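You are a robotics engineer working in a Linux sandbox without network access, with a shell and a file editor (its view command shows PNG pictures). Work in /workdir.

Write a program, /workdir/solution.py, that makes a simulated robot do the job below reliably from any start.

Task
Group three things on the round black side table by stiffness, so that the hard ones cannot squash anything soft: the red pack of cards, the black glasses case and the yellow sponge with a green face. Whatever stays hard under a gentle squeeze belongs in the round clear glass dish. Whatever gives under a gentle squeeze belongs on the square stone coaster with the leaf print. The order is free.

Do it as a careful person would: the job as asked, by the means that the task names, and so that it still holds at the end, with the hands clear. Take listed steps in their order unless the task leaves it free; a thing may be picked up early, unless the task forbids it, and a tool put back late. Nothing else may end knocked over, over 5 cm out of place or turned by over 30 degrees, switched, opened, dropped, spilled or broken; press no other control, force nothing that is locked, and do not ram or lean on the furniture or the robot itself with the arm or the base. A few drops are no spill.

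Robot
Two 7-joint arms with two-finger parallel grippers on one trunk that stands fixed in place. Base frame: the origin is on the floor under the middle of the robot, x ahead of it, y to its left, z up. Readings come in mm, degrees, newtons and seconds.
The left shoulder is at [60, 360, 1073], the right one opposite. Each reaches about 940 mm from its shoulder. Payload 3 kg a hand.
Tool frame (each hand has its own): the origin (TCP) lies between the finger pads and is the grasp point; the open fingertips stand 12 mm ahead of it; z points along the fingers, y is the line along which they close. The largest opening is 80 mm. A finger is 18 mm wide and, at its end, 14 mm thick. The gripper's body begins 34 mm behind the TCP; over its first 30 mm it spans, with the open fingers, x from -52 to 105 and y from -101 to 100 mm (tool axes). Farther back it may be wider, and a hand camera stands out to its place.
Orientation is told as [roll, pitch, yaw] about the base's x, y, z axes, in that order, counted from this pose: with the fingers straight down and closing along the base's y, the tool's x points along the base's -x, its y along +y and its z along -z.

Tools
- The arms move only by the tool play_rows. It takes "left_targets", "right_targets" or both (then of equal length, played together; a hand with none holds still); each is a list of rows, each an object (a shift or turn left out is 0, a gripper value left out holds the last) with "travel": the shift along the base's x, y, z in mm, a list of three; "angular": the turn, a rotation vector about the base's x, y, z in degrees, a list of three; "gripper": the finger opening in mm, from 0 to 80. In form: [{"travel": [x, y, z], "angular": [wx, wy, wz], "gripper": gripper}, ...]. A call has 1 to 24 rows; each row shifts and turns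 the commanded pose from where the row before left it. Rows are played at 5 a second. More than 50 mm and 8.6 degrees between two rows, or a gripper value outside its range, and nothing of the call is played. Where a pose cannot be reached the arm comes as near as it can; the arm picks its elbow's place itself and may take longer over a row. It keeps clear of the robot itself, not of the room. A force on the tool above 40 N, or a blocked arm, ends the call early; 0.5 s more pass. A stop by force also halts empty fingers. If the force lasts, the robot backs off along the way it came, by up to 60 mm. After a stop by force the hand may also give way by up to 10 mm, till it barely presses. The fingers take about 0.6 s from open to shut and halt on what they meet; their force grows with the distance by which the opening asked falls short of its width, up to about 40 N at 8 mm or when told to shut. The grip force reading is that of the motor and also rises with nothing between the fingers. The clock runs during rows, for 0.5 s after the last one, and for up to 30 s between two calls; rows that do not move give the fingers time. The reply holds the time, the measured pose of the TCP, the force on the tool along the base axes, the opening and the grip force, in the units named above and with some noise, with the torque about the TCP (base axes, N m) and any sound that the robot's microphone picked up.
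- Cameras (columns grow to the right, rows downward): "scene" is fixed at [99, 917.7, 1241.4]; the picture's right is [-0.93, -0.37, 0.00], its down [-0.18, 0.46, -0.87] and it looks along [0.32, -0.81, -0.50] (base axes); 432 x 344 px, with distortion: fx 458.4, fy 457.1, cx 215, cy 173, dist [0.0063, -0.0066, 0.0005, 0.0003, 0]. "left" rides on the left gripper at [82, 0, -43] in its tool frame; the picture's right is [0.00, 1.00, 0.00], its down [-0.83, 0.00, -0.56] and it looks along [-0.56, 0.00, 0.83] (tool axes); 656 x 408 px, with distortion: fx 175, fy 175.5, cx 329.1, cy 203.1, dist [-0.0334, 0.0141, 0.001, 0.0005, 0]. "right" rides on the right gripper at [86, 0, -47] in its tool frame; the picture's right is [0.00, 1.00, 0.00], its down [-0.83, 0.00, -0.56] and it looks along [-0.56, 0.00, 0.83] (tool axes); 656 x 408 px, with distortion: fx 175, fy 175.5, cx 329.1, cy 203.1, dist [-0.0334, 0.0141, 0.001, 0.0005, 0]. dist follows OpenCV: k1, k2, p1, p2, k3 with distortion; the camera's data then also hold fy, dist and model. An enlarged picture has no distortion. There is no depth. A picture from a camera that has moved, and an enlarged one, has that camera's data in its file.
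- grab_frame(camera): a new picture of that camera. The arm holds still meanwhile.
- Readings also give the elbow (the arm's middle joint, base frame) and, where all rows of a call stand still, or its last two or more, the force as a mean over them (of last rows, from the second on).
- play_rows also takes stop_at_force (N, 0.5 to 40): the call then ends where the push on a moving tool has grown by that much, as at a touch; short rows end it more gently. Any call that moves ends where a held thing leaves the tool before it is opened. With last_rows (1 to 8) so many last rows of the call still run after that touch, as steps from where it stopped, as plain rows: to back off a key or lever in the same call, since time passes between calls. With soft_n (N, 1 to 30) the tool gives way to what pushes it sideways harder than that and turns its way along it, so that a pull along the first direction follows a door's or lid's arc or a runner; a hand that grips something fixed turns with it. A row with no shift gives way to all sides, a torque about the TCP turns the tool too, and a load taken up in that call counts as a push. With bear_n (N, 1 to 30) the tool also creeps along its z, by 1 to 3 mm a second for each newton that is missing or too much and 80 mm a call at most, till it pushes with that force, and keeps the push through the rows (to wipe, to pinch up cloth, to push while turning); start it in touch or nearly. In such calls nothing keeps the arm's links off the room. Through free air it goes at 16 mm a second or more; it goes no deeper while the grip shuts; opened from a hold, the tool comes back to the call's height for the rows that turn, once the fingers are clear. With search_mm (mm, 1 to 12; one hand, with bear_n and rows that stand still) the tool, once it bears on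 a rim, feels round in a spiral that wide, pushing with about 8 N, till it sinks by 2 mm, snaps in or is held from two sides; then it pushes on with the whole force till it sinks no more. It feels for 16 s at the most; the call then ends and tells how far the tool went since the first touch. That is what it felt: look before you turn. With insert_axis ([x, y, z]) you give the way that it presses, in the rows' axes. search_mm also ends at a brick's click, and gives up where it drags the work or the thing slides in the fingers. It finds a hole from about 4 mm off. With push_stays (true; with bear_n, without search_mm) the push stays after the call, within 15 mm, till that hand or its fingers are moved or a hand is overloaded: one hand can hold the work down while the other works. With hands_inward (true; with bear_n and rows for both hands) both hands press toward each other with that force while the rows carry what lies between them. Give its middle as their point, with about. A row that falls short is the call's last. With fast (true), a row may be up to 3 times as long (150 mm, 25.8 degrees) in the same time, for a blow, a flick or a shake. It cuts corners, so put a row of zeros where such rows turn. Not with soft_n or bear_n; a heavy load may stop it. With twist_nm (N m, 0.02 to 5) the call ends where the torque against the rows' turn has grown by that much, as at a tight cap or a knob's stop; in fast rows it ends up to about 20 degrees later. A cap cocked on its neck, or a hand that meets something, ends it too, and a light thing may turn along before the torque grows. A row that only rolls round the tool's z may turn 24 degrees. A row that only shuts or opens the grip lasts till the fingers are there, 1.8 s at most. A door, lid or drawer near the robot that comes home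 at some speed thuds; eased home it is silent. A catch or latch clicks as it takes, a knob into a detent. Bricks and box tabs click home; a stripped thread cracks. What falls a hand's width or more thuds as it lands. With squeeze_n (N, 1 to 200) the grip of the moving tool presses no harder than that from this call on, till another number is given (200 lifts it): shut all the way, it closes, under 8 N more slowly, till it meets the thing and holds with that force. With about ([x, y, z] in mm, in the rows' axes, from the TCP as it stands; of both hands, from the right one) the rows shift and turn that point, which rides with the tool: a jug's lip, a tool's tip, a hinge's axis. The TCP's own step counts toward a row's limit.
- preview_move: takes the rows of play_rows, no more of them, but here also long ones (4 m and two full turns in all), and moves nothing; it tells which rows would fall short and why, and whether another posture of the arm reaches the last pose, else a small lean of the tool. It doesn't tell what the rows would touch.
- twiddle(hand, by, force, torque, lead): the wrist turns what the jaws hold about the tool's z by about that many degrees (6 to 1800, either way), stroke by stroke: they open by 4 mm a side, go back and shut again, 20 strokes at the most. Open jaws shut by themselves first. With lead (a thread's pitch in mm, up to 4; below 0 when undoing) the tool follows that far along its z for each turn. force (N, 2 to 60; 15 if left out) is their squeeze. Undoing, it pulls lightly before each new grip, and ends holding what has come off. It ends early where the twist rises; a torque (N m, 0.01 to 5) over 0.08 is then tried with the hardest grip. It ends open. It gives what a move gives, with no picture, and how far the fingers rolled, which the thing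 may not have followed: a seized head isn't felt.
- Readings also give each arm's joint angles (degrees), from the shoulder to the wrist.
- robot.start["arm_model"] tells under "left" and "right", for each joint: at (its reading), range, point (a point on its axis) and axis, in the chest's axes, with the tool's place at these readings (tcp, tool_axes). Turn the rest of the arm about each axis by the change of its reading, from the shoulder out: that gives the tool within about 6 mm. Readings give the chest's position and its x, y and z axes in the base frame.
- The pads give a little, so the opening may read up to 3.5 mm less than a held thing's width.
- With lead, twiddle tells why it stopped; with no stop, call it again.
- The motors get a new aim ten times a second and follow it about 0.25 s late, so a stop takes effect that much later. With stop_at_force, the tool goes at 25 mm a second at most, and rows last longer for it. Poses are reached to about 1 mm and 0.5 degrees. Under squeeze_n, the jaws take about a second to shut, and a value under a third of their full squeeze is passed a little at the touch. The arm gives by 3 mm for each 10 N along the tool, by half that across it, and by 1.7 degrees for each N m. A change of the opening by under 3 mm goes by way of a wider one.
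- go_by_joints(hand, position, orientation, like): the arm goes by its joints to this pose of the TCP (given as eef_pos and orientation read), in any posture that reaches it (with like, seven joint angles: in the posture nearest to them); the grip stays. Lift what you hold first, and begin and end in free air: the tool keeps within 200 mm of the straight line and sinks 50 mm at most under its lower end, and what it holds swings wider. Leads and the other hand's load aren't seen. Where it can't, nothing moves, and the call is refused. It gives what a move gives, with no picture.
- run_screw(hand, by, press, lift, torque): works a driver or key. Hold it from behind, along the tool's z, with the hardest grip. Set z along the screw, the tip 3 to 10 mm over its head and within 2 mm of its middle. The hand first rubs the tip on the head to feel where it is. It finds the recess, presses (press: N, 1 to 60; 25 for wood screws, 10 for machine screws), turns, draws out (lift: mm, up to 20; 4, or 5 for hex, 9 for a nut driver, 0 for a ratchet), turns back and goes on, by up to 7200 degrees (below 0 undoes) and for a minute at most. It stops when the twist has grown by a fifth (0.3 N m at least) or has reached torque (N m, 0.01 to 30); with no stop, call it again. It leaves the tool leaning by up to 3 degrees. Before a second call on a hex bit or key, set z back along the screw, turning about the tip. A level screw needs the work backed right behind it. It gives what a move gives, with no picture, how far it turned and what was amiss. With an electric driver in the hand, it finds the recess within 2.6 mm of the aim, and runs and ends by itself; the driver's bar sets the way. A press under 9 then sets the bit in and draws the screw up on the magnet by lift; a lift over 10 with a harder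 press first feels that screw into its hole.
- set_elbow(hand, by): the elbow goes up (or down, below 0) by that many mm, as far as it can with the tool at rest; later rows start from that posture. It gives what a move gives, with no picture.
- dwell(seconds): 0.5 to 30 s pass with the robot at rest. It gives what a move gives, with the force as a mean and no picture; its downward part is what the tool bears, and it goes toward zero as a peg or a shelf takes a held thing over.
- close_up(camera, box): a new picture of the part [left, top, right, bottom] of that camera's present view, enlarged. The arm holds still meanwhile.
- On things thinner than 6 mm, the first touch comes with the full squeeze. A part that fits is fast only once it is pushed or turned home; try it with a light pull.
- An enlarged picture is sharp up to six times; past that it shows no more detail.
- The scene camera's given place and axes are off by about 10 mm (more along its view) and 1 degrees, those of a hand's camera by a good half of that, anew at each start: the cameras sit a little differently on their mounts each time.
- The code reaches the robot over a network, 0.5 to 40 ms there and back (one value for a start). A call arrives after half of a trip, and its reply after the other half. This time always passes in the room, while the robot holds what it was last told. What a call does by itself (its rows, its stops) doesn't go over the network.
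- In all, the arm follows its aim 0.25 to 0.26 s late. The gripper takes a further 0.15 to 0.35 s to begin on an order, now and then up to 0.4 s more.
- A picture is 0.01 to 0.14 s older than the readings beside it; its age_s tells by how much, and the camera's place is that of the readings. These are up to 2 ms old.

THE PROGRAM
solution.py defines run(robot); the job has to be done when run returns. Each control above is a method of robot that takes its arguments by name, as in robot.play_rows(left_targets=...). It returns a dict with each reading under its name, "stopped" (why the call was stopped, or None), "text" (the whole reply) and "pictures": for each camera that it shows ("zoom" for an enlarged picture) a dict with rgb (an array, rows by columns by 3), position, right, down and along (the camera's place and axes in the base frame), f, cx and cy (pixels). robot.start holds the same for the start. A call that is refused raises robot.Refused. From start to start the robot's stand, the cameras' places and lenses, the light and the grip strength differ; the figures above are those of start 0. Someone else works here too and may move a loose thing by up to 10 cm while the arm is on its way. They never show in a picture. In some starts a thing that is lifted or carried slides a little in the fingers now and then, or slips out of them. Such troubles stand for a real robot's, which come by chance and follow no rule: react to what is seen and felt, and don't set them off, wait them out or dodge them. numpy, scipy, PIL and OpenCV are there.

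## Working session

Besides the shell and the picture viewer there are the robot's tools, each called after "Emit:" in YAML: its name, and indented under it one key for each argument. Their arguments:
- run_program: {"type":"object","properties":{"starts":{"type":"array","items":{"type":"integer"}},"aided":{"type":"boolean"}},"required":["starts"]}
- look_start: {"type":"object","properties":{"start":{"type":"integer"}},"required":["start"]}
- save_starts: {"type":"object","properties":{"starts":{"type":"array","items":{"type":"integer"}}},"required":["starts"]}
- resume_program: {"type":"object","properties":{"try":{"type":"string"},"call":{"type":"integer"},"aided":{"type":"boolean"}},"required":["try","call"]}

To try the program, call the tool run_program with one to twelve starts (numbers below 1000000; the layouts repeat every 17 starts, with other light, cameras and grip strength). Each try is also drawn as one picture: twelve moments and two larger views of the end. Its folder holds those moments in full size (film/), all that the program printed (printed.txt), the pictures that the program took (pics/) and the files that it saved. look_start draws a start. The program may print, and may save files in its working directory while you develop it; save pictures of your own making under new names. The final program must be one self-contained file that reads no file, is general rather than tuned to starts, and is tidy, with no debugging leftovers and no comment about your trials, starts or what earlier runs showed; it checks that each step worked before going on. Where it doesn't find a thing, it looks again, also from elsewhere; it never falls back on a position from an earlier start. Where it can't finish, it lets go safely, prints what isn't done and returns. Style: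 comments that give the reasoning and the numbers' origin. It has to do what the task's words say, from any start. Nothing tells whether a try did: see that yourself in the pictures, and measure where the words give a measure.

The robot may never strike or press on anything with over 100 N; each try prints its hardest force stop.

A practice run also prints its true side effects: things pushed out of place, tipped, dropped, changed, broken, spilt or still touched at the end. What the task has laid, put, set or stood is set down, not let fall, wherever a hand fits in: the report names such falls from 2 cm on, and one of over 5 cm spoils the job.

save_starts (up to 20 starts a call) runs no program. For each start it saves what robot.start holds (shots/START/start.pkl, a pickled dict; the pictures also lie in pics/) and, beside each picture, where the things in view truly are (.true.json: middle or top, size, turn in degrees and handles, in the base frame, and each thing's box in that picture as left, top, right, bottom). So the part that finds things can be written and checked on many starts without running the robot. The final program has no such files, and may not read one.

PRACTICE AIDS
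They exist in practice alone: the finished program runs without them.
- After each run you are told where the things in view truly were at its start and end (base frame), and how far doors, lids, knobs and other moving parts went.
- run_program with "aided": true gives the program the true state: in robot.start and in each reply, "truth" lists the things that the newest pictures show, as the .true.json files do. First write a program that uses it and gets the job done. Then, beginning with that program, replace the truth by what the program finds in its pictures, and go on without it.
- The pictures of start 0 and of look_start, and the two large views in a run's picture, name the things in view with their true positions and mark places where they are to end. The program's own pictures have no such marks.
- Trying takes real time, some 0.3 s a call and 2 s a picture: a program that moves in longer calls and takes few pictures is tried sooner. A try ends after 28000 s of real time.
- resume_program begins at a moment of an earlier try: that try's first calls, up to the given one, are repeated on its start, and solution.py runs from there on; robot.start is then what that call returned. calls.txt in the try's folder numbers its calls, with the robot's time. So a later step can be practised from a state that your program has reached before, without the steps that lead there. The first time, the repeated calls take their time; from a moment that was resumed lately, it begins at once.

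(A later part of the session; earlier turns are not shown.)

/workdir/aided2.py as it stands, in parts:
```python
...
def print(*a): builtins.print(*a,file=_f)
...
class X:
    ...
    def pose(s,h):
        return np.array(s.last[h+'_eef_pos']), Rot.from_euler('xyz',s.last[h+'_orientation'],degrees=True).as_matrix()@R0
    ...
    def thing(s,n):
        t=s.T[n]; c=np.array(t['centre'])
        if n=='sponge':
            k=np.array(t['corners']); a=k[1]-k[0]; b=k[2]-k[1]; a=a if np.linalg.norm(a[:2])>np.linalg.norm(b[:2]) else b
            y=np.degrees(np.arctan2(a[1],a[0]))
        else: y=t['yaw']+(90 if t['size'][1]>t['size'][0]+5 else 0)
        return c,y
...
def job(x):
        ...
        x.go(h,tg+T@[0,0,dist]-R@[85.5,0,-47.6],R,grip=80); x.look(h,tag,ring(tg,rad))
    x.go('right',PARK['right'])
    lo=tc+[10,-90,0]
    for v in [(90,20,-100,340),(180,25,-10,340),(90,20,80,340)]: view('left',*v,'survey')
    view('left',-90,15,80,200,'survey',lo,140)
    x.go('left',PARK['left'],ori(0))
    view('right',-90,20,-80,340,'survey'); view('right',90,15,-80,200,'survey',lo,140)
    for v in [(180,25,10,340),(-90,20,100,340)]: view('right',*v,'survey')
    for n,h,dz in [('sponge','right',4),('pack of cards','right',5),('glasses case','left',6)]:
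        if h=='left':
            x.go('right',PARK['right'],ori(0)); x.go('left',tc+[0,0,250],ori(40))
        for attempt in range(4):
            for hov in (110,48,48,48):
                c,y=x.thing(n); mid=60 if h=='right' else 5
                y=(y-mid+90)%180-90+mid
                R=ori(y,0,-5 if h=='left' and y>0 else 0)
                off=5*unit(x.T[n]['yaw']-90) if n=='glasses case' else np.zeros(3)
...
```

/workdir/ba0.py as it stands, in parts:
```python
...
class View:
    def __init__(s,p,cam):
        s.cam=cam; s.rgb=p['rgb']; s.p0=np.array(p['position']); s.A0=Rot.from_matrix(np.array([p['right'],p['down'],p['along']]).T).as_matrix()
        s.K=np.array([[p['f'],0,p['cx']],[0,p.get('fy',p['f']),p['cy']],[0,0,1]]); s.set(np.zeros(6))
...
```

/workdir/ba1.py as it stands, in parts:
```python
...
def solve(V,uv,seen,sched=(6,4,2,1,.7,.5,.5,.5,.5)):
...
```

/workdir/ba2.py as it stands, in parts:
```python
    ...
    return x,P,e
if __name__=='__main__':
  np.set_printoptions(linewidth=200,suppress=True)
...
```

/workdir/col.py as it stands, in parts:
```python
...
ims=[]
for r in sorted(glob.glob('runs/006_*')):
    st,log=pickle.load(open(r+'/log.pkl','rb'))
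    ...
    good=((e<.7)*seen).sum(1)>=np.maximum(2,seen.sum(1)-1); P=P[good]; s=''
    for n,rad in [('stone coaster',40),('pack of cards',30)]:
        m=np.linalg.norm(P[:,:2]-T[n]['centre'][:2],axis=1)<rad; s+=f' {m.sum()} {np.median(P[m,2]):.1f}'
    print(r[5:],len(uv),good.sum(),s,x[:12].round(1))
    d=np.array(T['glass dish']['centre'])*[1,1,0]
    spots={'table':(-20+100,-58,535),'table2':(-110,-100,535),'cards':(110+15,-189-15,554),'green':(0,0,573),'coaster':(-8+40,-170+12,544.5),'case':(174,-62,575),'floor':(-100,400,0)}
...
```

View /workdir/v/a.png

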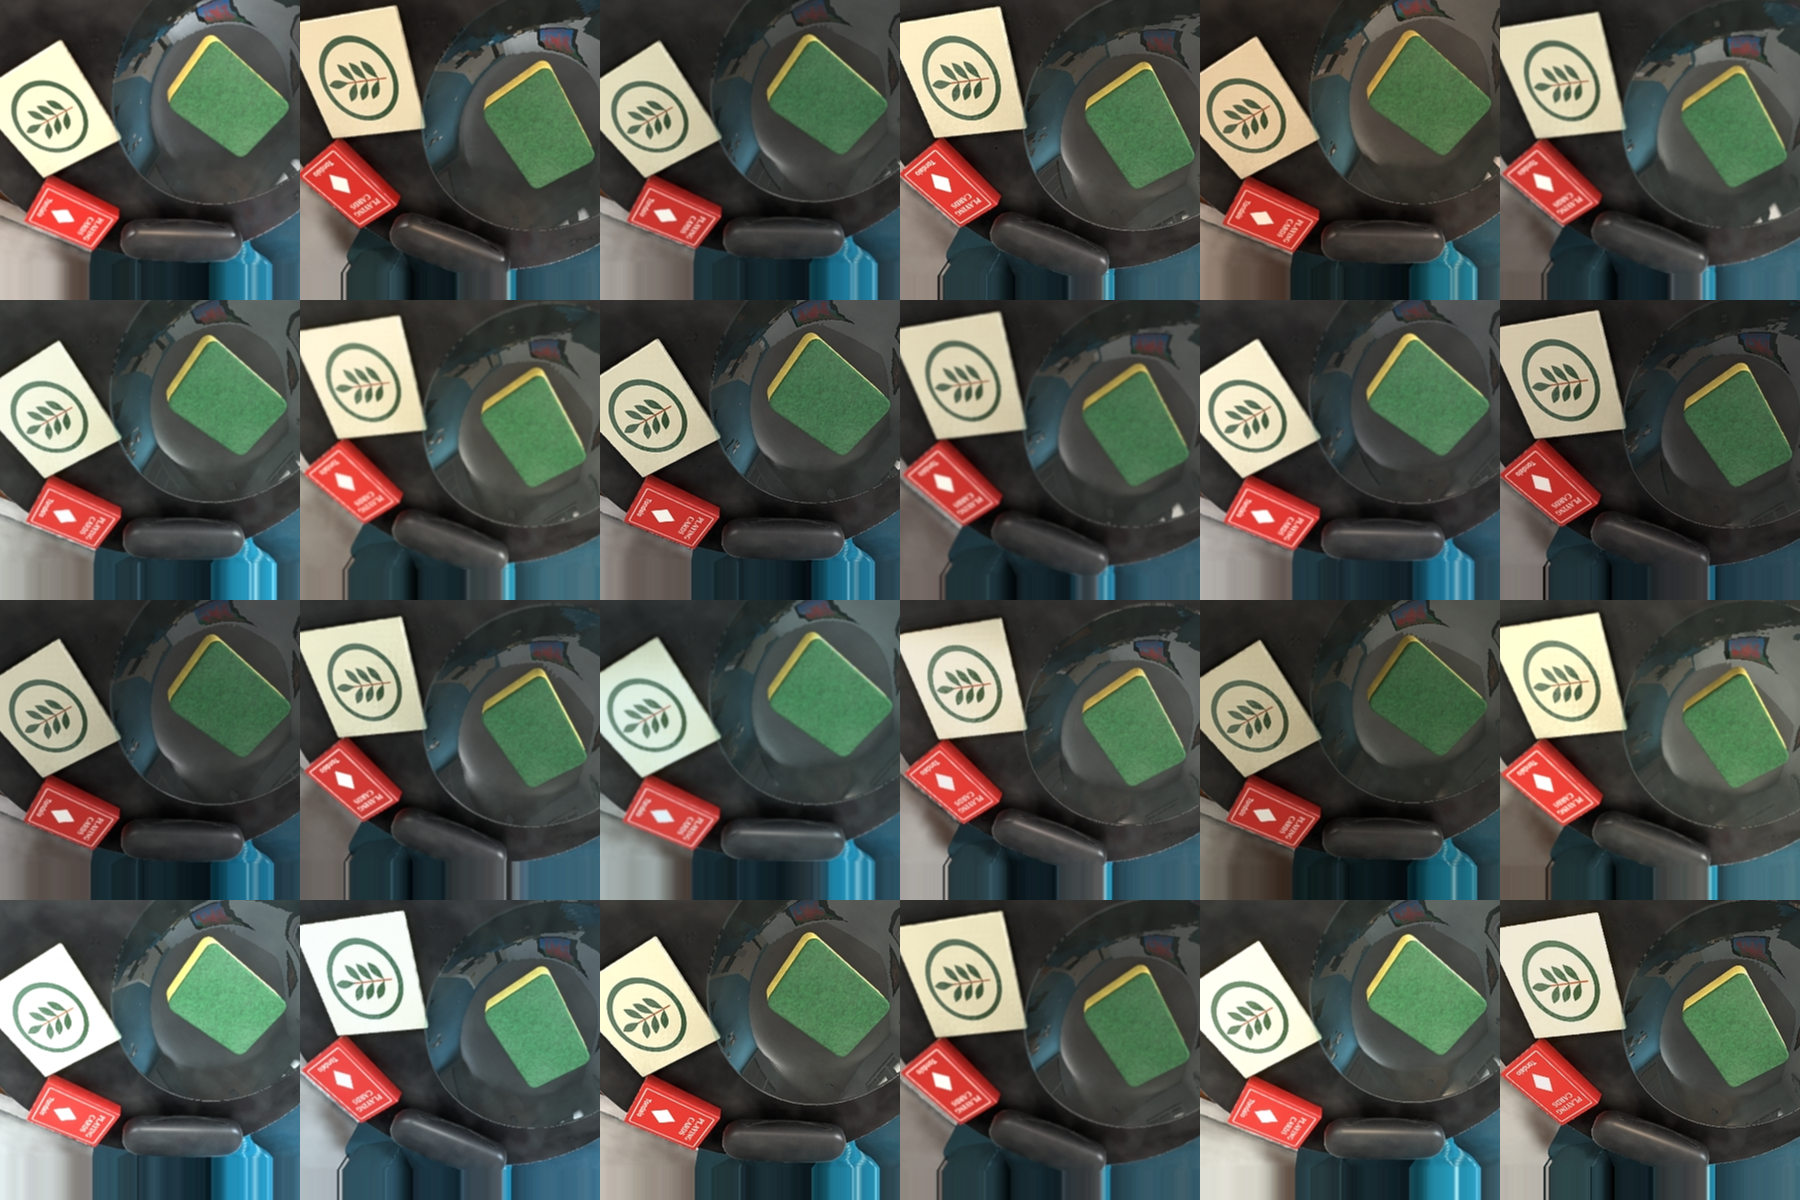

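```bash
cd /workdir
cat > p1_vision.py <<'E'
import itertools
from dataclasses import dataclass, field, replace

import cv2
import numpy as np
from scipy.ndimage import binary_fill_holes, gaussian_filter1d
from scipy.sparse import coo_matrix
from scipy.sparse.csgraph import connected_components
from scipy.spatial.transform import Rotation

# ---------------------------------------------------------------- the things
# Lengths are in mm, angles in degrees and forces in N throughout.

UP = np.array([0.0, 0.0, 1.0])
CARDS, CASE, SPONGE = "pack of cards", "glasses case", "sponge"
DISH, COASTER, TABLE = "glass dish", "stone coaster", "side table"
THINGS = (SPONGE, CARDS, CASE)

# Length, width and height of each thing, and the radii of its rounded edges.
SIZE = {CARDS: (92, 66, 19), SPONGE: (90, 60, 31), CASE: (159, 64, 40), COASTER: (100, 100, 9.5)}
ROUNDING = {CARDS: (0.5, 0.5, 0.5), SPONGE: (6, 6, 2), CASE: (30, 28, 18), COASTER: (1, 1, 1)}
# A thin rigid bow stands out from the middle of one long side of the case.
BOW_OUT, BOW_HALF_LENGTH = 9.0, 52.0
TABLE_RADIUS = 200.0
# The dish's inside, as heights over the table at these radii: a flat floor, then the wall.
DISH_RADII = (64, 71, 79, 87, 95, 103, 105)
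DISH_HEIGHTS = (6.5, 11.5, 17, 26.5, 37, 44, 44)
DISH_RADIUS, RIM_HEIGHT = DISH_RADII[-1], DISH_HEIGHTS[-1]


def heading(degrees):
    """The level unit vector at this angle from the base's x."""
    angle = np.radians(degrees)
    return np.stack([np.cos(angle), np.sin(angle), 0 * angle], -1)


def bearing(vector):
    return float(np.degrees(np.arctan2(vector[1], vector[0])))


def turn(rotation_vector):
    return Rotation.from_rotvec(rotation_vector, degrees=True).as_matrix()


def turn_between(start, end):
    return Rotation.from_matrix(end @ start.T).as_rotvec(degrees=True)


def normalised(vectors):
    return vectors / (np.linalg.norm(vectors, axis=-1, keepdims=True) + 1e-12)


def level_distance(a, b):
    return np.linalg.norm((np.asarray(a) - b)[..., :2], axis=-1)


def rounded_box(name):
    """Points whose convex hull is the thing, in its own axes."""
    radii = np.array(ROUNDING[name], float)
    angles = np.linspace(0, 90, 7 if name == CASE else 3)
    octant = np.array([np.cos(e) * heading(a) + np.sin(e) * UP
                       for a in angles for e in np.radians(angles)])
    corner = np.array(SIZE[name]) / 2 - radii + np.unique(octant.round(6), axis=0) * radii
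    return np.vstack([corner * signs for signs in itertools.product((1, -1), repeat=3)])


# The dish and the table are seen by their rims.
SHAPE = {name: rounded_box(name) for name in SIZE}
SHAPE[DISH] = DISH_RADIUS * heading(np.arange(0, 360, 5))
SHAPE[TABLE] = TABLE_RADIUS * heading(np.arange(0, 360, 5))


@dataclass
class Body:
    """Where a thing is. The columns of axes are its length, width and height."""
    name: str
    centre: np.ndarray
    axes: np.ndarray = field(default_factory=lambda: np.eye(3))
    support: float = 0.0  # the share of its outline that the pictures bore out

    def points(self):
        return self.centre + SHAPE[self.name] @ self.axes.T

    def tilt(self):
        return float(np.degrees(np.arccos(min(1.0, abs(self.axes[2, 2])))))


# ------------------------------------------------------------------ pictures

class View:
    """A picture with its camera; mount is the correction of the camera's given pose."""

    def __init__(self, picture, camera, mount=np.zeros(6)):
        self.camera = camera
        self.rgb = np.ascontiguousarray(picture["rgb"])
        self.lens = np.array([[picture["f"], 0, picture["cx"]],
                              [0, picture.get("fy", picture["f"]), picture["cy"]], [0, 0, 1]])
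        if picture.get("dist") is not None:
            self.rgb = cv2.undistort(self.rgb, self.lens, np.array(picture["dist"], float))
        self.given_position = np.array(picture["position"], float)
        self.given_axes = Rotation.from_matrix(
            np.column_stack([picture["right"], picture["down"], picture["along"]])).as_matrix()
        self.correct(mount)
        smooth = cv2.GaussianBlur(self.rgb.astype(np.float32) / 255, (0, 0), 0.7)
        self.masks = colour_masks(smooth)
        # In logarithms an edge is as strong in dim light as in bright light;
        # the offset keeps the grain of the darkest parts down.
        self.tones = np.log(smooth + 0.06)

    def correct(self, mount):
        """Shift (first three) and turn (last three) the camera in its own axes."""
        self.position = self.given_position + self.given_axes @ mount[:3]
        self.axes = self.given_axes @ turn(mount[3:])

    def project(self, points):
        seen = (points - self.position) @ self.axes @ self.lens.T
        return seen[..., :2] / np.maximum(seen[..., 2:], 1.0)

    def rays(self, pixels):
        lifted = np.concatenate([pixels, np.ones_like(pixels[..., :1])], -1)
        return normalised(lifted @ np.linalg.inv(self.lens).T @ self.axes.T)

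    def shows(self, pixels):
        height, width = self.rgb.shape[:2]
        return ((pixels > 2) & (pixels < [width - 3, height - 3])).all(-1)

    def sample(self, image, pixels):
        return cv2.remap(image, pixels.astype(np.float32), None, cv2.INTER_LINEAR,
                         borderMode=cv2.BORDER_REPLICATE)


def colour_masks(rgb):
    hue, saturation, value = cv2.split(cv2.cvtColor(rgb, cv2.COLOR_RGB2HSV))
    chroma = saturation * value
    # The wooden floor has a hue of 20 to 30 degrees: red ends below it and yellow begins above.
    red = ((hue < 12) | (hue > 345)) & (saturation > 0.5) & (chroma > 0.13)
    green = (hue > 65) & (hue < 158) & (saturation > 0.27) & (chroma > 0.075)
    yellow = (hue > 40) & (hue <= 65) & (saturation > 0.42) & (chroma > 0.14)
    # The coaster's cream takes on the camera's cast, so it is told by being pale.
    pale = (value > 0.5) & (saturation < 0.4)
    return {CARDS: red.astype(np.float32), SPONGE: (green | yellow).astype(np.float32),
            COASTER: pale.astype(np.float32)}


def triangulate(views, pixels, weights):
    """The points nearest to the rays through pixels[point, view], and their misses in pixels."""
    rays = np.stack([view.rays(pixels[:, i]) for i, view in enumerate(views)], 1)
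    origins = np.array([view.position for view in views])
    across = (np.eye(3) - rays[..., None] * rays[..., None, :]) * weights[..., None, None]
    points = np.linalg.solve(across.sum(1) + 1e-9 * np.eye(3),
                             (across @ origins[..., None]).sum(1))[..., 0]
    return points, np.stack([view.project(points) - pixels[:, i]
                             for i, view in enumerate(views)], 1)


def match_features(views):
    """Spots that several views show: their pixels[spot, view], and 1 where a view has one."""
    sift = cv2.SIFT_create(1500, contrastThreshold=0.02, enable_precise_upscale=True)
    spots, looks = [], []
    for view in views:
        grey = cv2.cvtColor(view.rgb, cv2.COLOR_RGB2GRAY) / 255
        keys, descriptors = sift.detectAndCompute((255 * grey ** 0.6).astype(np.uint8), None)
        spots.append(np.array([key.pt for key in keys]).reshape(-1, 2))
        looks.append(descriptors)
    first = np.cumsum([0] + [len(s) for s in spots])
    links = [np.zeros((0, 2), int)]
    for i, j in itertools.combinations(range(len(views)), 2):
        if min(len(spots[i]), len(spots[j])) < 2:
            continue
        pairs = np.array([(best.queryIdx, best.trainIdx)
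                          for best, second in cv2.BFMatcher().knnMatch(looks[i], looks[j], k=2)
                          if best.distance < 0.75 * second.distance], int).reshape(-1, 2)
        pixels = np.stack([spots[i][pairs[:, 0]], spots[j][pairs[:, 1]]], 1)
        points, misses = triangulate([views[i], views[j]], pixels, np.ones(pairs.shape))
        # The mounts' errors explain a miss of up to 10 pixels; a spot lies
        # under the cameras and not far under the floor.
        sound = ((np.linalg.norm(misses, axis=2).max(1) < 10) & (points[:, 2] > -300)
                 & (points[:, 2] < min(views[i].position[2], views[j].position[2]) - 80))
        links.append(pairs[sound] + [first[i], first[j]])
    links = np.vstack(links)
    graph = coo_matrix((np.ones(len(links)), links.T), shape=(first[-1], first[-1]))
    count, labels = connected_components(graph, directed=False)
    pixels, seen = np.zeros((count, len(views), 2)), np.zeros((count, len(views)))
    for i in range(len(views)):
        own = labels[first[i]:first[i + 1]]
        pixels[own, i] = spots[i]
        np.add.at(seen[:, i], own, 1)
    seen = (seen == 1).astype(float)
    shared = seen.sum(1) >= 2
    return pixels[shared], seen[shared]


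def calibrate(views):
    """Bundle adjustment: each hand camera's mount, and the spots on which the views then agree."""
    pixels, seen = match_features(views)
    # The mounts are off by some 5 mm, more along the view, and 0.6 degrees. The arm adds
    # an error of its own to each view, under the 1 mm to which it reaches a pose.
    spread = np.concatenate([np.tile([4, 4, 8, 0.6, 0.6, 0.6], 2),
                             np.tile([0.8, 0.8, 0.8, 0.15, 0.15, 0.15], len(views))])

    def misses_for(unknowns, weights):
        parts = unknowns.reshape(-1, 6)
        for view, own in zip(views, parts[2:]):
            view.correct(parts[int(view.camera == "right")] + own)
        return triangulate(views, pixels, weights)

    unknowns, weights = np.zeros(len(spread)), seen
    # The miss that still counts shrinks step by step, which sheds the false matches.
    for tolerance in (8, 8, 6, 6, 4, 3, 2, 2, 1, 1, 0.7, 0.7, 0.5, 0.5, 0.5):
        points, misses = misses_for(unknowns, weights)
        trust = seen / (1 + (misses ** 2).sum(2) / tolerance ** 2) ** 2
        pixels_per_mm = np.stack([view.lens[0, 0] / np.linalg.norm(points - view.position, axis=1)
                                  for view in views], 1)
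        weights = (trust + 1e-6 * seen) * pixels_per_mm ** 2
        scale = np.sqrt(trust)[..., None] / 0.3  # a spot is good to 0.3 pixels
        error = (misses_for(unknowns, weights)[1] * scale).ravel()
        slopes = np.stack([((misses_for(unknowns + 1e-3 * step, weights)[1] * scale).ravel()
                            - error) / 1e-3 for step in np.eye(len(unknowns))], 1)
        unknowns = unknowns - np.linalg.solve(slopes.T @ slopes + np.diag(spread ** -2.0),
                                              slopes.T @ error + unknowns / spread ** 2)
    points, misses = misses_for(unknowns, weights)
    agreeing = ((np.linalg.norm(misses, axis=2) < 0.7) * seen).sum(1)
    return ({"left": unknowns[:6], "right": unknowns[6:12]},
            points[agreeing >= np.maximum(2, seen.sum(1) - 1)])


# ---------------------------------------------------------- fitting outlines

def silhouette(body, view):
    """The edges of the body's outline: both ends, and the outward normal of the
    plane through each edge and the camera."""
    points = body.points()
    starts = points[cv2.convexHull(view.project(points).astype(np.float32),
                                   returnPoints=False).ravel()]
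    ends = np.roll(starts, -1, 0)
    normals = normalised(np.cross(starts - view.position, ends - view.position))
    return starts, ends, -normals * np.sign(normals @ (body.centre - view.position))[:, None]


def outline(body, view, spacing=3.0):
    """Evenly spread points of the body's outline, with their outward normals."""
    starts, ends, normals = silhouette(body, view)
    lengths = np.linalg.norm(np.cross(ends - starts, normalised(starts - view.position)), axis=1)
    run = np.concatenate([[0], np.cumsum(lengths)])
    places = np.arange(0, run[-1], spacing)
    edge = np.searchsorted(run, places, "right") - 1
    share = (places - run[edge]) / lengths[edge]
    return starts[edge] + share[:, None] * (ends - starts)[edge], normals[edge]


def outside_by(body, view, rays):
    """How far the rays pass outside the body's outline, and how that changes with its pose."""
    starts, ends, normals = silhouette(body, view)
    angles = rays @ normals.T
    edge = angles.argmax(1)
    along = np.cross((ends - starts)[edge], rays)
    share = -(np.cross(starts[edge] - view.position, rays) * along).sum(1) / (
        (along ** 2).sum(1) + 1e-9)
    nearest = starts[edge] + np.clip(share, 0, 1)[:, None] * (ends - starts)[edge]
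    slopes = np.hstack([normals[edge], np.radians(np.cross(nearest - body.centre, normals[edge]))])
    return angles.max(1) * np.linalg.norm(nearest - view.position, axis=1), slopes


def fit_step(body, guess, marks, spread, tolerance):
    """Move the body's outline toward the marks, each (view, rays, weights).
    spread says how far its shift and turn may be expected to differ from the guess."""
    stiffness = np.array(spread, float) ** -2
    matrix = np.diag(stiffness)
    pull = stiffness * np.concatenate([guess.centre - body.centre,
                                       turn_between(body.axes, guess.axes)])
    for view, rays, weights in marks:
        distance, slopes = outside_by(body, view, rays)
        # Neighbouring marks err together: it takes about five to tell one thing.
        trust = 0.2 * weights / (1 + (distance / tolerance) ** 2) ** 2
        matrix += slopes.T @ (slopes * trust[:, None])
        pull += slopes.T @ (trust * distance)
    step = np.linalg.solve(matrix, pull)
    return replace(body, centre=body.centre + step[:3], axes=turn(step[3:]) @ body.axes)


def edge_marks(body, view, reach):
    """For each point of the body's outline, the clearest edge within reach of it."""
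    points, normals = outline(body, view)
    step = 0.4
    offsets = np.arange(-reach - 2, reach + 2, step)
    pixels = view.project(points[:, None] + offsets[:, None] * normals[:, None])
    # Smoothing along the outline keeps the edges that run with it.
    profile = gaussian_filter1d(view.sample(view.tones, pixels), 1.5, axis=0, mode="wrap")
    slope = gaussian_filter1d(profile, 0.6 / step, axis=1, order=1) / step
    if body.name == COASTER:
        # Only a fall from pale stone counts, not the edge of what lies on it.
        inside = view.sample(view.masks[COASTER], view.project(
            points[:, None] + (offsets[:, None] - 2) * normals[:, None]))
        strength = np.maximum(0, -slope.mean(2)) * inside / 2
    else:
        strength = np.sqrt((slope ** 2).mean(2))
    # A step of 5 % per mm is a clear edge; a stronger one should not count for much more.
    strength = strength / (strength + 0.05) * view.shows(pixels)
    peaks = (strength >= np.roll(strength, 1, 1)) & (strength >= np.roll(strength, -1, 1))
    best = (strength * peaks * np.exp(-0.5 * (offsets / reach) ** 2)).argmax(1)
    rows = np.arange(len(points))
    return view, view.rays(pixels[rows, best]), np.clip(strength[rows, best] * 3 - 0.5, 0, 1)


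def fit_edges(guess, views, spread, reaches=(6, 5, 4, 3, 2, 2)):
    body = guess
    for reach in reaches:
        marks = [edge_marks(body, view, reach) for view in views]
        for _ in range(3):
            body = fit_step(body, guess, marks, spread, reach / 2)
    borne_out = np.concatenate([weights * (abs(outside_by(body, view, rays)[0]) < 1.5)
                                for view, rays, weights in marks])
    return replace(body, support=float(borne_out.mean()))


def colour_marks(name, view, near):
    """The border of the patch of the thing's colour that lies at the point near."""
    pixels_per_mm = view.lens[0, 0] / np.linalg.norm(near - view.position)
    # Closing bridges the print on the cards. Opening takes off lines under 5 mm,
    # like the coaster's green ring, and specks of reflection.
    mask = cv2.morphologyEx(view.masks[name].astype(np.uint8), cv2.MORPH_CLOSE, np.ones((3, 3)))
    width = 2 * int(2.5 * pixels_per_mm) + 3
    mask = cv2.morphologyEx(binary_fill_holes(mask).astype(np.uint8), cv2.MORPH_OPEN,
                            cv2.getStructuringElement(cv2.MORPH_ELLIPSE, (width, width)))
    spot = tuple(map(float, view.project(near)))
    borders = [border for border in cv2.findContours(mask, cv2.RETR_EXTERNAL,
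                                                     cv2.CHAIN_APPROX_NONE)[0]
               if cv2.pointPolygonTest(border, spot, True) > -30 * pixels_per_mm]
    if not borders:
        return None
    border = max(borders, key=cv2.contourArea)[::max(1, round(3 * pixels_per_mm)), 0].astype(float)
    border = border[view.shows(border)]
    return (view, view.rays(border), np.ones(len(border))) if len(border) > 10 else None


def fit_colour(guesses, views, spread):
    """The best fit of the thing's outline to its colour's, from any of the guesses."""
    marks = [colour_marks(guesses[0].name, view, guesses[0].centre) for view in views]
    marks = [mark for mark in marks if mark is not None]
    if len(marks) < min(2, len(views)):
        return replace(guesses[0], support=0.0)
    fits = []
    for guess in guesses:
        body = guess
        for tolerance in (20, 12, 8, 5, 4, 3, 2, 2, 1.5):
            body = fit_step(body, guess, marks, spread, tolerance)
        near = sum(np.exp(-0.5 * (outside_by(body, view, rays)[0] / 1.5) ** 2).sum()
                   for view, rays, _ in marks)
        whole = sum(max(len(rays), len(outline(body, view)[0])) for view, rays, _ in marks)
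        fits.append(replace(body, support=float(near / whole)))
    return max(fits, key=lambda fit: fit.support)


# ------------------------------------------------------- searching the table

CELL = 2.0  # the grain of the maps of the table


class Map:
    """What the views show of one level plane round a point, seen from above."""

    def __init__(self, views, middle, height):
        steps = np.arange(-270, 270 + CELL, CELL)
        x, y = np.meshgrid(middle[0] + steps, middle[1] + steps)
        self.points = np.dstack([x, y, np.full_like(x, height)])
        self.views = views
        self.pixels = [view.project(self.points) for view in views]
        self.shown = [view.shows(pixels) for view, pixels in zip(views, self.pixels)]

    def colour(self, name):
        """The share of the views in which each cell has the thing's colour."""
        return sum(view.sample(view.masks[name], pixels) * shown for view, pixels, shown
                   in zip(self.views, self.pixels, self.shown)) / len(self.views)

    def edges(self):
        """The edges' directions as doubled angles: an edge that lies in this plane adds
        up over the views, whichever side is the brighter, while clutter cancels."""
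        total = 0
        for view, pixels, shown in zip(self.views, self.pixels, self.shown):
            tones = cv2.GaussianBlur(view.sample(view.tones, pixels), (0, 0), 0.6)
            slope = (np.gradient(tones, axis=1) + 1j * np.gradient(tones, axis=0)) / CELL
            total = total + shown * (slope ** 2).mean(2) / ((abs(slope) ** 2).mean(2) + 0.025 ** 2)
        return total / len(self.views)


def correlate(image, stencil):
    return cv2.filter2D(image.astype(np.float32), -1, stencil.astype(np.float32),
                        borderType=cv2.BORDER_CONSTANT)


def stencils(name, yaw):
    """The thing's footprint, and its outline as doubled angles, each with a sum of 1."""
    corners = (SHAPE[name] @ turn(yaw * UP).T)[:, :2] / CELL
    half = int(abs(corners).max()) + 5
    area = np.zeros((2 * half + 1, 2 * half + 1), np.uint8)
    hull = cv2.convexHull(((corners + half) * 16).round().astype(np.int32))
    cv2.fillConvexPoly(area, hull, 255, cv2.LINE_8, 4)
    area = cv2.GaussianBlur(area / 255, (0, 0), 1.3)
    slope = np.gradient(area, axis=1) + 1j * np.gradient(area, axis=0)
    return area / area.sum(), slope ** 2 / (abs(slope) ** 2).sum()


def outline_guesses(name, views, middle, heights, radius, count):
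    """The likeliest level poses of a thing with its centre within radius of the middle."""
    yaws = {CASE: range(0, 180, 5), COASTER: range(0, 90, 5)}.get(name, [0])
    found = []
    for height in heights:
        plane = Map(views, middle, height)
        edges = plane.edges()
        bright = sum(plane.colour(other) for other in (CARDS, SPONGE, COASTER))
        for yaw in yaws:
            area, border = stencils(name, yaw)
            score = correlate(edges.real, border.real) + correlate(edges.imag, border.imag)
            if name == CASE:  # it is dark all over
                score -= correlate(bright, area)
            elif name == COASTER:  # it is pale, where the sponge doesn't cover it
                score += correlate(plane.colour(COASTER) + 0.5 * plane.colour(SPONGE), area)
            score[level_distance(plane.points, middle) > radius] = -np.inf
            best = np.unravel_index(score.argmax(), score.shape)
            found.append((score[best], Body(name, plane.points[best], turn(yaw * UP))))
    guesses = []
    for _, body in sorted(found, key=lambda pair: -pair[0]):
        if all(np.linalg.norm(body.centre - other.centre) > 10
               or abs(body.axes[:, 0] @ other.axes[:, 0]) < 0.98 for other in guesses):
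            guesses.append(body)
    return guesses[:count]


def colour_guesses(name, views, middle):
    """Poses to try at the biggest patch of the thing's colour: flat, on a side and on end."""
    spots = []
    for rise in (10, 25, 40, 55):
        plane = Map(views, middle, middle[2] + rise)
        score = cv2.GaussianBlur(plane.colour(name) ** 2, (0, 0), 20 / CELL)
        best = np.unravel_index(score.argmax(), score.shape)
        spots.append((score[best], plane.points[best]))
    centre = max(spots, key=lambda pair: pair[0])[1]
    return [Body(name, centre, turn(yaw * UP) @ turn(attitude))
            for attitude in ((0, 0, 0), (40, 0, 0), (-40, 0, 0), (90, 0, 0), (0, 90, 0))
            for yaw in range(0, 180, 45)]
E
cat > tv0.py <<'E'
import pickle,glob,time,sys,os
from p1_vision import *
np.set_printoptions(linewidth=200,suppress=True,precision=1)
def load(r):
    st,log=pickle.load(open(r+'/log.pkl','rb'))
    f=r+'/cal2.pkl'
    S=[View(o['pictures']['zoom'],k['camera']) for n,t,k,o in log if t=='survey']
    if not os.path.exists(f):
        m,P=calibrate(S); pickle.dump((m,P,[(v.position,v.axes) for v in S]),open(f,'wb'))
    m,P,pa=pickle.load(open(f,'rb'))
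    for v,(p,a) in zip(S,pa): v.position,v.axes=p,a
    T={}; out=[]
    for t in st['truth']: T[t['name']]=t
    for n,t,k,o in log:
        for x in o.get('truth',[]): T[x['name']]=x
        if t and t!='survey' and o.get('pictures') and k['camera']!='scene':
            out.append((t,View(list(o['pictures'].values())[0],k['camera'],m[k['camera']]),dict(T)))
    return st,S,P,out
def true(T,n):
    t=T[n]; c=np.array(t['centre'],float)
    if n==SPONGE:
        k=np.array(t['corners']); a=k[1]-k[0]; b=k[2]-k[1]; a=a if np.linalg.norm(a[:2])>np.linalg.norm(b[:2]) else b; y=bearing(a)
    else: y=t['yaw']+(90 if t['size'][1]>t['size'][0]+5 else 0)
    if n==DISH: c[2]=579
    return Body(n,c,turn(y*UP))
def err(b,T):
    t=true(T,b.name); m=90 if b.name==COASTER else 180
    dy=0 if b.name==DISH else (bearing(b.axes[:,0])-bearing(t.axes[:,0])+m/2)%m-m/2
    return np.r_[b.centre-t.centre,dy,b.tilt()-(T[b.name].get('tilt') or 0),b.support*100]
def draw(v,bs,g=.6):
    im=(255*(v.rgb[:,:,::-1]/255.)**g).astype(np.uint8).copy()
    for b in bs:
        for u in v.project(outline(b,v)[0]): cv2.circle(im,tuple(int(round(a)) for a in u),0,(0,255,255) if b.name!=CASE else (0,0,255),-1)
    return im
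def mont(ims,n,f='v/a.png'):
    h=max(i.shape[0] for i in ims); w=max(i.shape[1] for i in ims)
    ims=[np.pad(i,((0,h-i.shape[0]),(0,w-i.shape[1]),(0,0))) for i in ims]
    while len(ims)%n: ims.append(ims[0]*0)
    cv2.imwrite(f,np.vstack([np.hstack(ims[i:i+n]) for i in range(0,len(ims),n)]))
E
cat > tv1.py <<'E'
from tv0 import *
FREE=[30,30,20,30,30,30]; FLAT=[20,20,4,.01,.01,20]
def find(n,V,mid):
    if n in (CARDS,SPONGE): return fit_colour(colour_guesses(n,V,mid),V,FREE)
    hs={CASE:[20,35,50],DISH:[44],COASTER:[9],TABLE:[0]}[n]
    G=outline_guesses(n,V,mid,[mid[2]+h for h in hs],190,3 if n==CASE else 1)
    if n==COASTER: G=[replace(g,centre=g.centre-4.5*UP) for g in G]
    return max((fit_edges(g,V,[10,10,10,3,3,8] if n==CASE else FLAT) for g in G),key=lambda b:b.support)
if __name__=='__main__':
  E={}; ims=[]
  for r in sorted(glob.glob('runs/006_*')):
    st,S,P,out=load(r); T0={t['name']:t for t in st['truth']}
    mid=true(T0,DISH).centre+[29,-58,-44]
    sets=[('survey',S[4:5]+S[6:],T0)]+[(out[i][0],[out[i][1],out[i+1][1]],out[i+1][2]) for i in range(len(out)-1) if out[i][0].startswith('after') and out[i+1][0]==out[i][0]]
    for tag,V,T in sets:
        bs=[]
        for n in (CARDS,SPONGE,CASE,DISH,COASTER):
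            t0=time.time(); b=find(n,V,mid); e=err(b,T); E.setdefault((tag,n),[]).append(np.r_[e,time.time()-t0]); bs.append(b)
            if abs(e[:3]).max()>6 or abs(e[3])>5: print(r,tag,n,e)
        if tag=='survey':
            b=find(TABLE,V,mid+[25,-35,0]); E.setdefault((tag,TABLE),[]).append(np.r_[b.centre-mid,b.support*100]); bs.append(b)
        if r.endswith('17'): ims.append(draw(V[-1],bs))
  for k,e in E.items(): print(k,'mean',np.mean(e,0),'sd',np.std(e,0),'minsup',np.min(e,0)[-2].round())
  mont(ims[:2]+ims[-2:],2)
E
export OMP_NUM_THREADS=1; time python3 tv1.py
```

```text
runs/006_start10 after sponge sponge [ 1.1  2.   9.8 -0.8 13.3 73. ]
runs/006_start10 after pack of cards sponge [ 1.3  2.2  9.8 -0.8 12.3 74.4]
runs/006_start10 after glasses case sponge [ 0.9  0.8  9.4 -0.7 13.4 73.1]
runs/006_start10 after glasses case glasses case [ 1.4  3.5 -6.9  3.7 -1.8 77.5]
runs/006_start11 survey pack of cards [ -2.3  18.6 -22.1  -2.9  17.5  61.4]
runs/006_start11 survey sponge [  3.9   0.5 -11.6   7.5  16.2  60.2]
runs/006_start11 survey glasses case [-15.4  11.3  -4.7   7.9  -0.6  55.5]
runs/006_start11 survey glass dish [ 33.4 -10.2  -1.8   0.    0.   34.6]
runs/006_start11 survey stone coaster [-1.4 16.4 -3.7  0.6  0.  37.5]
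runs/006_start11 after sponge pack of cards [ -3.9  19.1 -11.4  -0.7  21.2  64.4]
runs/006_start11 after sponge sponge [ 1.1 17.  -5.7  0.6 52.6 67.2]
runs/006_start11 after sponge glasses case [-17.3  -7.1  -9.    5.3   1.9  53.9]
runs/006_start11 after sponge glass dish [22.4 -1.7  3.   0.   0.  44.4]
runs/006_start11 after sponge stone coaster [ 1.4  7.8  1.8  0.3  0.  30.6]
runs/006_start11 after pack of cards pack of cards [ 10.8  -3.1 -10.4   8.7  11.8  47.9]
runs/006_start11 after pack of cards sponge [  2.8  13.  -11.    0.6  29.1  63.4]
runs/006_start11 after pack of cards glasses case [-16.1  -4.9 -11.    5.6   1.3  56.1]
runs/006_start11 after pack of cards glass dish [21.7 -3.3  1.1  0.   0.  41.3]
runs/006_start11 after pack of cards stone coaster [ 1.6  8.   2.8  0.3  0.  33.6]
runs/006_start11 after glasses case pack of cards [ -3.9  -0.5 -29.5 -14.9  77.2  41.2]
runs/006_start11 after glasses case sponge [-1.7 18.6 -6.4 -0.4 54.2 66.6]
runs/006_start11 after glasses case glasses case [  8.2   2.8 -12.3  -2.5  -4.1  60. ]
runs/006_start11 after glasses case glass dish [-13.8 -17.3   2.7   0.    0.   34.9]
runs/006_start11 after glasses case stone coaster [-0.9  9.3  3.1 -0.5  0.  22.6]
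runs/006_start12 survey sponge [ 0.5 -8.2 10.6 -4.1 51.5 55.3]
runs/006_start12 after sponge sponge [-0.4 -0.1  8.8 -0.7 10.1 74.7]
runs/006_start12 after pack of cards sponge [-0.4 -0.1  8.8 -0.6 11.  75. ]
runs/006_start12 after glasses case sponge [-0.4  1.6  8.8 -0.9 11.9 74.8]
runs/006_start13 survey pack of cards [-2.   0.6 -6.6  0.2  3.4 78.8]
runs/006_start13 survey glasses case [-2.  -2.1 -6.4 -3.  -0.7 67.8]
runs/006_start13 survey glass dish [42.1  0.3 -0.3  0.   0.  28.3]
runs/006_start13 after sponge sponge [ 0.8 -1.2  9.8 -0.3 23.3 72.3]
runs/006_start13 after sponge glass dish [ 1.2 -6.4 -8.   0.   0.  67.6]
runs/006_start13 after pack of cards pack of cards [ 2.2 -6.  -2.  -2.1  3.1 65.4]
runs/006_start13 after pack of cards sponge [ 0.5  0.9  7.1 -0.1  9.3 70.7]
runs/006_start13 after pack of cards glasses case [-6.6 -4.9 -2.8 -2.   3.1 72.6]
runs/006_start13 after pack of cards glass dish [ 1.5 -6.4 -7.5  0.   0.  67.7]
runs/006_start13 after glasses case glasses case [  2.6   0.2 -13.2  -0.9  -4.2  66.9]
runs/006_start13 after glasses case glass dish [ 1.9 -2.8 -6.8  0.   0.  71. ]
runs/006_start13 after glasses case stone coaster [ 0.   0.   7.2 -0.2  0.  58. ]
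runs/006_start14 survey sponge [-1.  -3.   6.6 -0.7  5.7 56.7]
runs/006_start14 after sponge sponge [ 0.8  0.9  9.3 -0.3 10.4 76. ]
runs/006_start14 after pack of cards sponge [ 0.5  1.1  9.1 -0.4 10.2 75.3]
runs/006_start14 after pack of cards sponge [ 1.2  1.3  9.9  0.1  9.8 75.8]
runs/006_start14 after pack of cards sponge [ 0.7  0.6  8.3 -0.5 11.3 74.4]
runs/006_start14 after glasses case pack of cards [-3.4  1.2 -8.9  0.2 39.7 52.4]
runs/006_start14 after glasses case sponge [ 0.2  0.8  7.8 -0.7 12.8 71.9]
runs/006_start14 after glasses case glasses case [ -0.6   2.2  -9.1   1.1 -19.4  73. ]
runs/006_start15 survey pack of cards [-0.6  1.6  9.2  0.4  2.2 66.7]
runs/006_start15 survey sponge [-0.7 -3.5  6.8  0.5 11.3 52.8]
runs/006_start15 survey glasses case [-3.4 -0.7  8.2 -7.8  2.2 58.3]
runs/006_start15 after sponge sponge [ 3.6  1.6  9.8 -1.1 12.8 72.8]
runs/006_start15 after pack of cards sponge [ 3.4  1.7  9.5 -0.7 13.1 73.2]
runs/006_start15 after glasses case sponge [-0.2 -0.6  9.8 -0.4 14.9 68.2]
runs/006_start16 survey glasses case [-5.1 -0.9  5.1 -5.1  2.6 68.9]
runs/006_start16 after sponge sponge [ 0.3  1.1  9.2 -0.5 12.  74.5]
runs/006_start16 after pack of cards sponge [ 0.4  1.2  9.6 -0.7 11.3 75.2]
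runs/006_start16 after glasses case sponge [ 1.   1.   8.5 -0.8 11.9 74.4]
runs/006_start16 after glasses case pack of cards [-1.2  2.1 -6.9 -1.2 29.8 62. ]
runs/006_start16 after glasses case sponge [ 1.5  1.   8.9 -0.8 12.5 72.8]
runs/006_start17 after sponge sponge [-0.  -0.2 11.4 -1.3 21.5 83.3]
runs/006_start17 after pack of cards sponge [-0.1  0.2  9.7 -0.4 15.8 71.4]
runs/006_start17 after glasses case pack of cards [-26. -26. -24. -66. -21.   0.]
runs/006_start17 after glasses case sponge [ 0.4  1.5 10.2 -1.1 11.2 71.6]
runs/006_start17 after glasses case glasses case [146.7  19.  -37.   42.5 -26.3  35.3]
runs/006_start18 after sponge sponge [ 1.1  1.7  9.6 -0.3 12.7 73.9]
runs/006_start18 after pack of cards sponge [ 1.5  1.8  9.8 -0.3 13.2 74.3]
runs/006_start18 after glasses case sponge [ 0.2  1.8  8.6 -0.3 13.3 72.4]
runs/006_start19 survey sponge [ 0.2  0.2  6.2  0.4  3.4 65.2]
runs/006_start19 after sponge sponge [ 0.8  1.4 11.5 -0.4 17.2 86.4]
runs/006_start19 after pack of cards sponge [ 1.1  0.2 12.  -0.4 20.9 85.7]
runs/006_start19 after glasses case pack of cards [-0.8  1.  -9.3  0.3 31.1 46.5]
runs/006_start19 after glasses case sponge [ 0.2  1.8 11.  -0.1 15.8 72.1]
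runs/006_start8 survey sponge [-1.4 -3.8  7.  -0.6  5.1 56.6]
runs/006_start8 after sponge sponge [ 1.8  0.3 10.3 -0.5 12.6 74.9]
runs/006_start8 after pack of cards sponge [ 1.7  0.1  9.9 -0.5 12.7 73.8]
runs/006_start8 after glasses case sponge [ 1.1  1.3  8.3 -0.5 10.7 72.5]
runs/006_start9 after sponge sponge [ 0.   0.7 11.8 -0.3 21.3 88. ]
runs/006_start9 after pack of cards sponge [ 0.2  0.8 11.1 -0.3 20.9 88.4]
runs/006_start9 after glasses case sponge [ 1.6  0.6 10.  -0.3 19.3 74.2]
('survey', 'pack of cards') mean [-0.4  1.9 -0.5  0.2  4.9 76.9  0.2] sd [0.9 5.1 7.3 0.9 4.1 7.2 0. ] minsup 61.0
('survey', 'sponge') mean [-0.1 -2.9  4.1  0.  10.4 59.3  0.2] sd [ 1.4  2.2  5.3  2.5 13.   3.9  0. ] minsup 53.0
('survey', 'glasses case') mean [-3.4  0.1  1.2 -1.6  1.3 70.8  1.4] sd [4.1 3.5 4.  3.8 1.3 9.9 0. ] minsup 55.0
('survey', 'glass dish') mean [ 6.9 -1.3 -0.   0.   0.  71.9  0.1] sd [13.9  2.7  1.3  0.   0.  19.4  0. ] minsup 28.0
('survey', 'stone coaster') mean [ 0.4  1.7  0.5 -0.1  0.  90.2  0.3] sd [ 0.8  4.5  2.3  0.3  0.  20.1  0. ] minsup 38.0
('survey', 'side table') mean [ 8.8  4.6 -1.6 38.6] sd [5.4 8.9 1.3 5. ] minsup -3.0
('after sponge', 'pack of cards') mean [-0.5  1.9 -0.2  0.3  3.7 86.7  0.1] sd [2.  5.2 3.6 0.4 5.4 7.3 0. ] minsup 64.0
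('after sponge', 'sponge') mean [ 0.9  2.1  8.8 -0.5 18.3 76.4  0.1] sd [ 1.   4.6  4.5  0.5 11.2  5.9  0. ] minsup 67.0
('after sponge', 'glasses case') mean [-1.7 -1.5 -0.8 -0.   2.7 81.8  1.3] sd [5.1 2.  3.1 1.9 0.6 9.8 0. ] minsup 54.0
('after sponge', 'glass dish') mean [ 2.3 -1.3  0.1  0.   0.  82.   0.1] sd [ 6.1  1.8  2.6  0.   0.  13.   0. ] minsup 44.0
('after sponge', 'stone coaster') mean [ 0.8  1.   2.6 -0.1  0.  56.7  0.3] sd [ 1.1  2.2  0.6  0.2  0.  10.4  0. ] minsup 31.0
('after pack of cards', 'pack of cards') mean [ 1.6 -0.7 -0.8  0.2  4.1 77.   0.1] sd [ 2.6  1.9  3.1  2.7  5.  11.4  0. ] minsup 48.0
('after pack of cards', 'sponge') mean [ 1.   1.8  8.1 -0.4 14.3 75.1  0.1] sd [1.  3.2 5.4 0.4 5.4 5.8 0. ] minsup 63.0
('after pack of cards', 'glasses case') mean [-1.3 -1.1 -0.9  0.4  2.7 82.   1.3] sd [4.6 1.7 3.3 1.6 0.8 8.9 0. ] minsup 56.0
('after pack of cards', 'glass dish') mean [ 2.2 -1.3  0.   0.   0.  82.   0.1] sd [ 5.4  1.8  2.2  0.   0.  13.1  0. ] minsup 41.0
('after pack of cards', 'stone coaster') mean [ 0.9  0.9  2.9 -0.1  0.  58.   0.3] sd [0.9 2.1 0.8 0.2 0.  8.8 0. ] minsup 34.0
('after glasses case', 'pack of cards') mean [-3.4 -1.7 -7.8 -6.6 29.  53.2  0.1] sd [ 6.7  7.1  8.5 17.6 21.1 19.2  0. ] minsup 0.0
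('after glasses case', 'sponge') mean [ 0.4  2.6  7.7 -0.6 16.1 72.7  0.1] sd [ 0.8  4.7  4.3  0.3 11.4  3.3  0. ] minsup 67.0
('after glasses case', 'glasses case') mean [ 12.    2.6  -7.3   3.9 -17.1  74.1   1.3] sd [39.   4.9  9.6 11.3 40.7 13.8  0. ] minsup 35.0
('after glasses case', 'glass dish') mean [-0.8 -1.4  0.4  0.   0.  83.7  0.1] sd [ 3.9  4.7  2.4  0.   0.  15.   0. ] minsup 35.0
('after glasses case', 'stone coaster') mean [ 0.3  1.2  2.7 -0.1  0.  52.8  0.3] sd [ 0.5  2.4  1.7  0.2  0.  10.5  0. ] minsup 23.0
real	2m0.348s
user	2m0.598s
sys	0m1.576s
```

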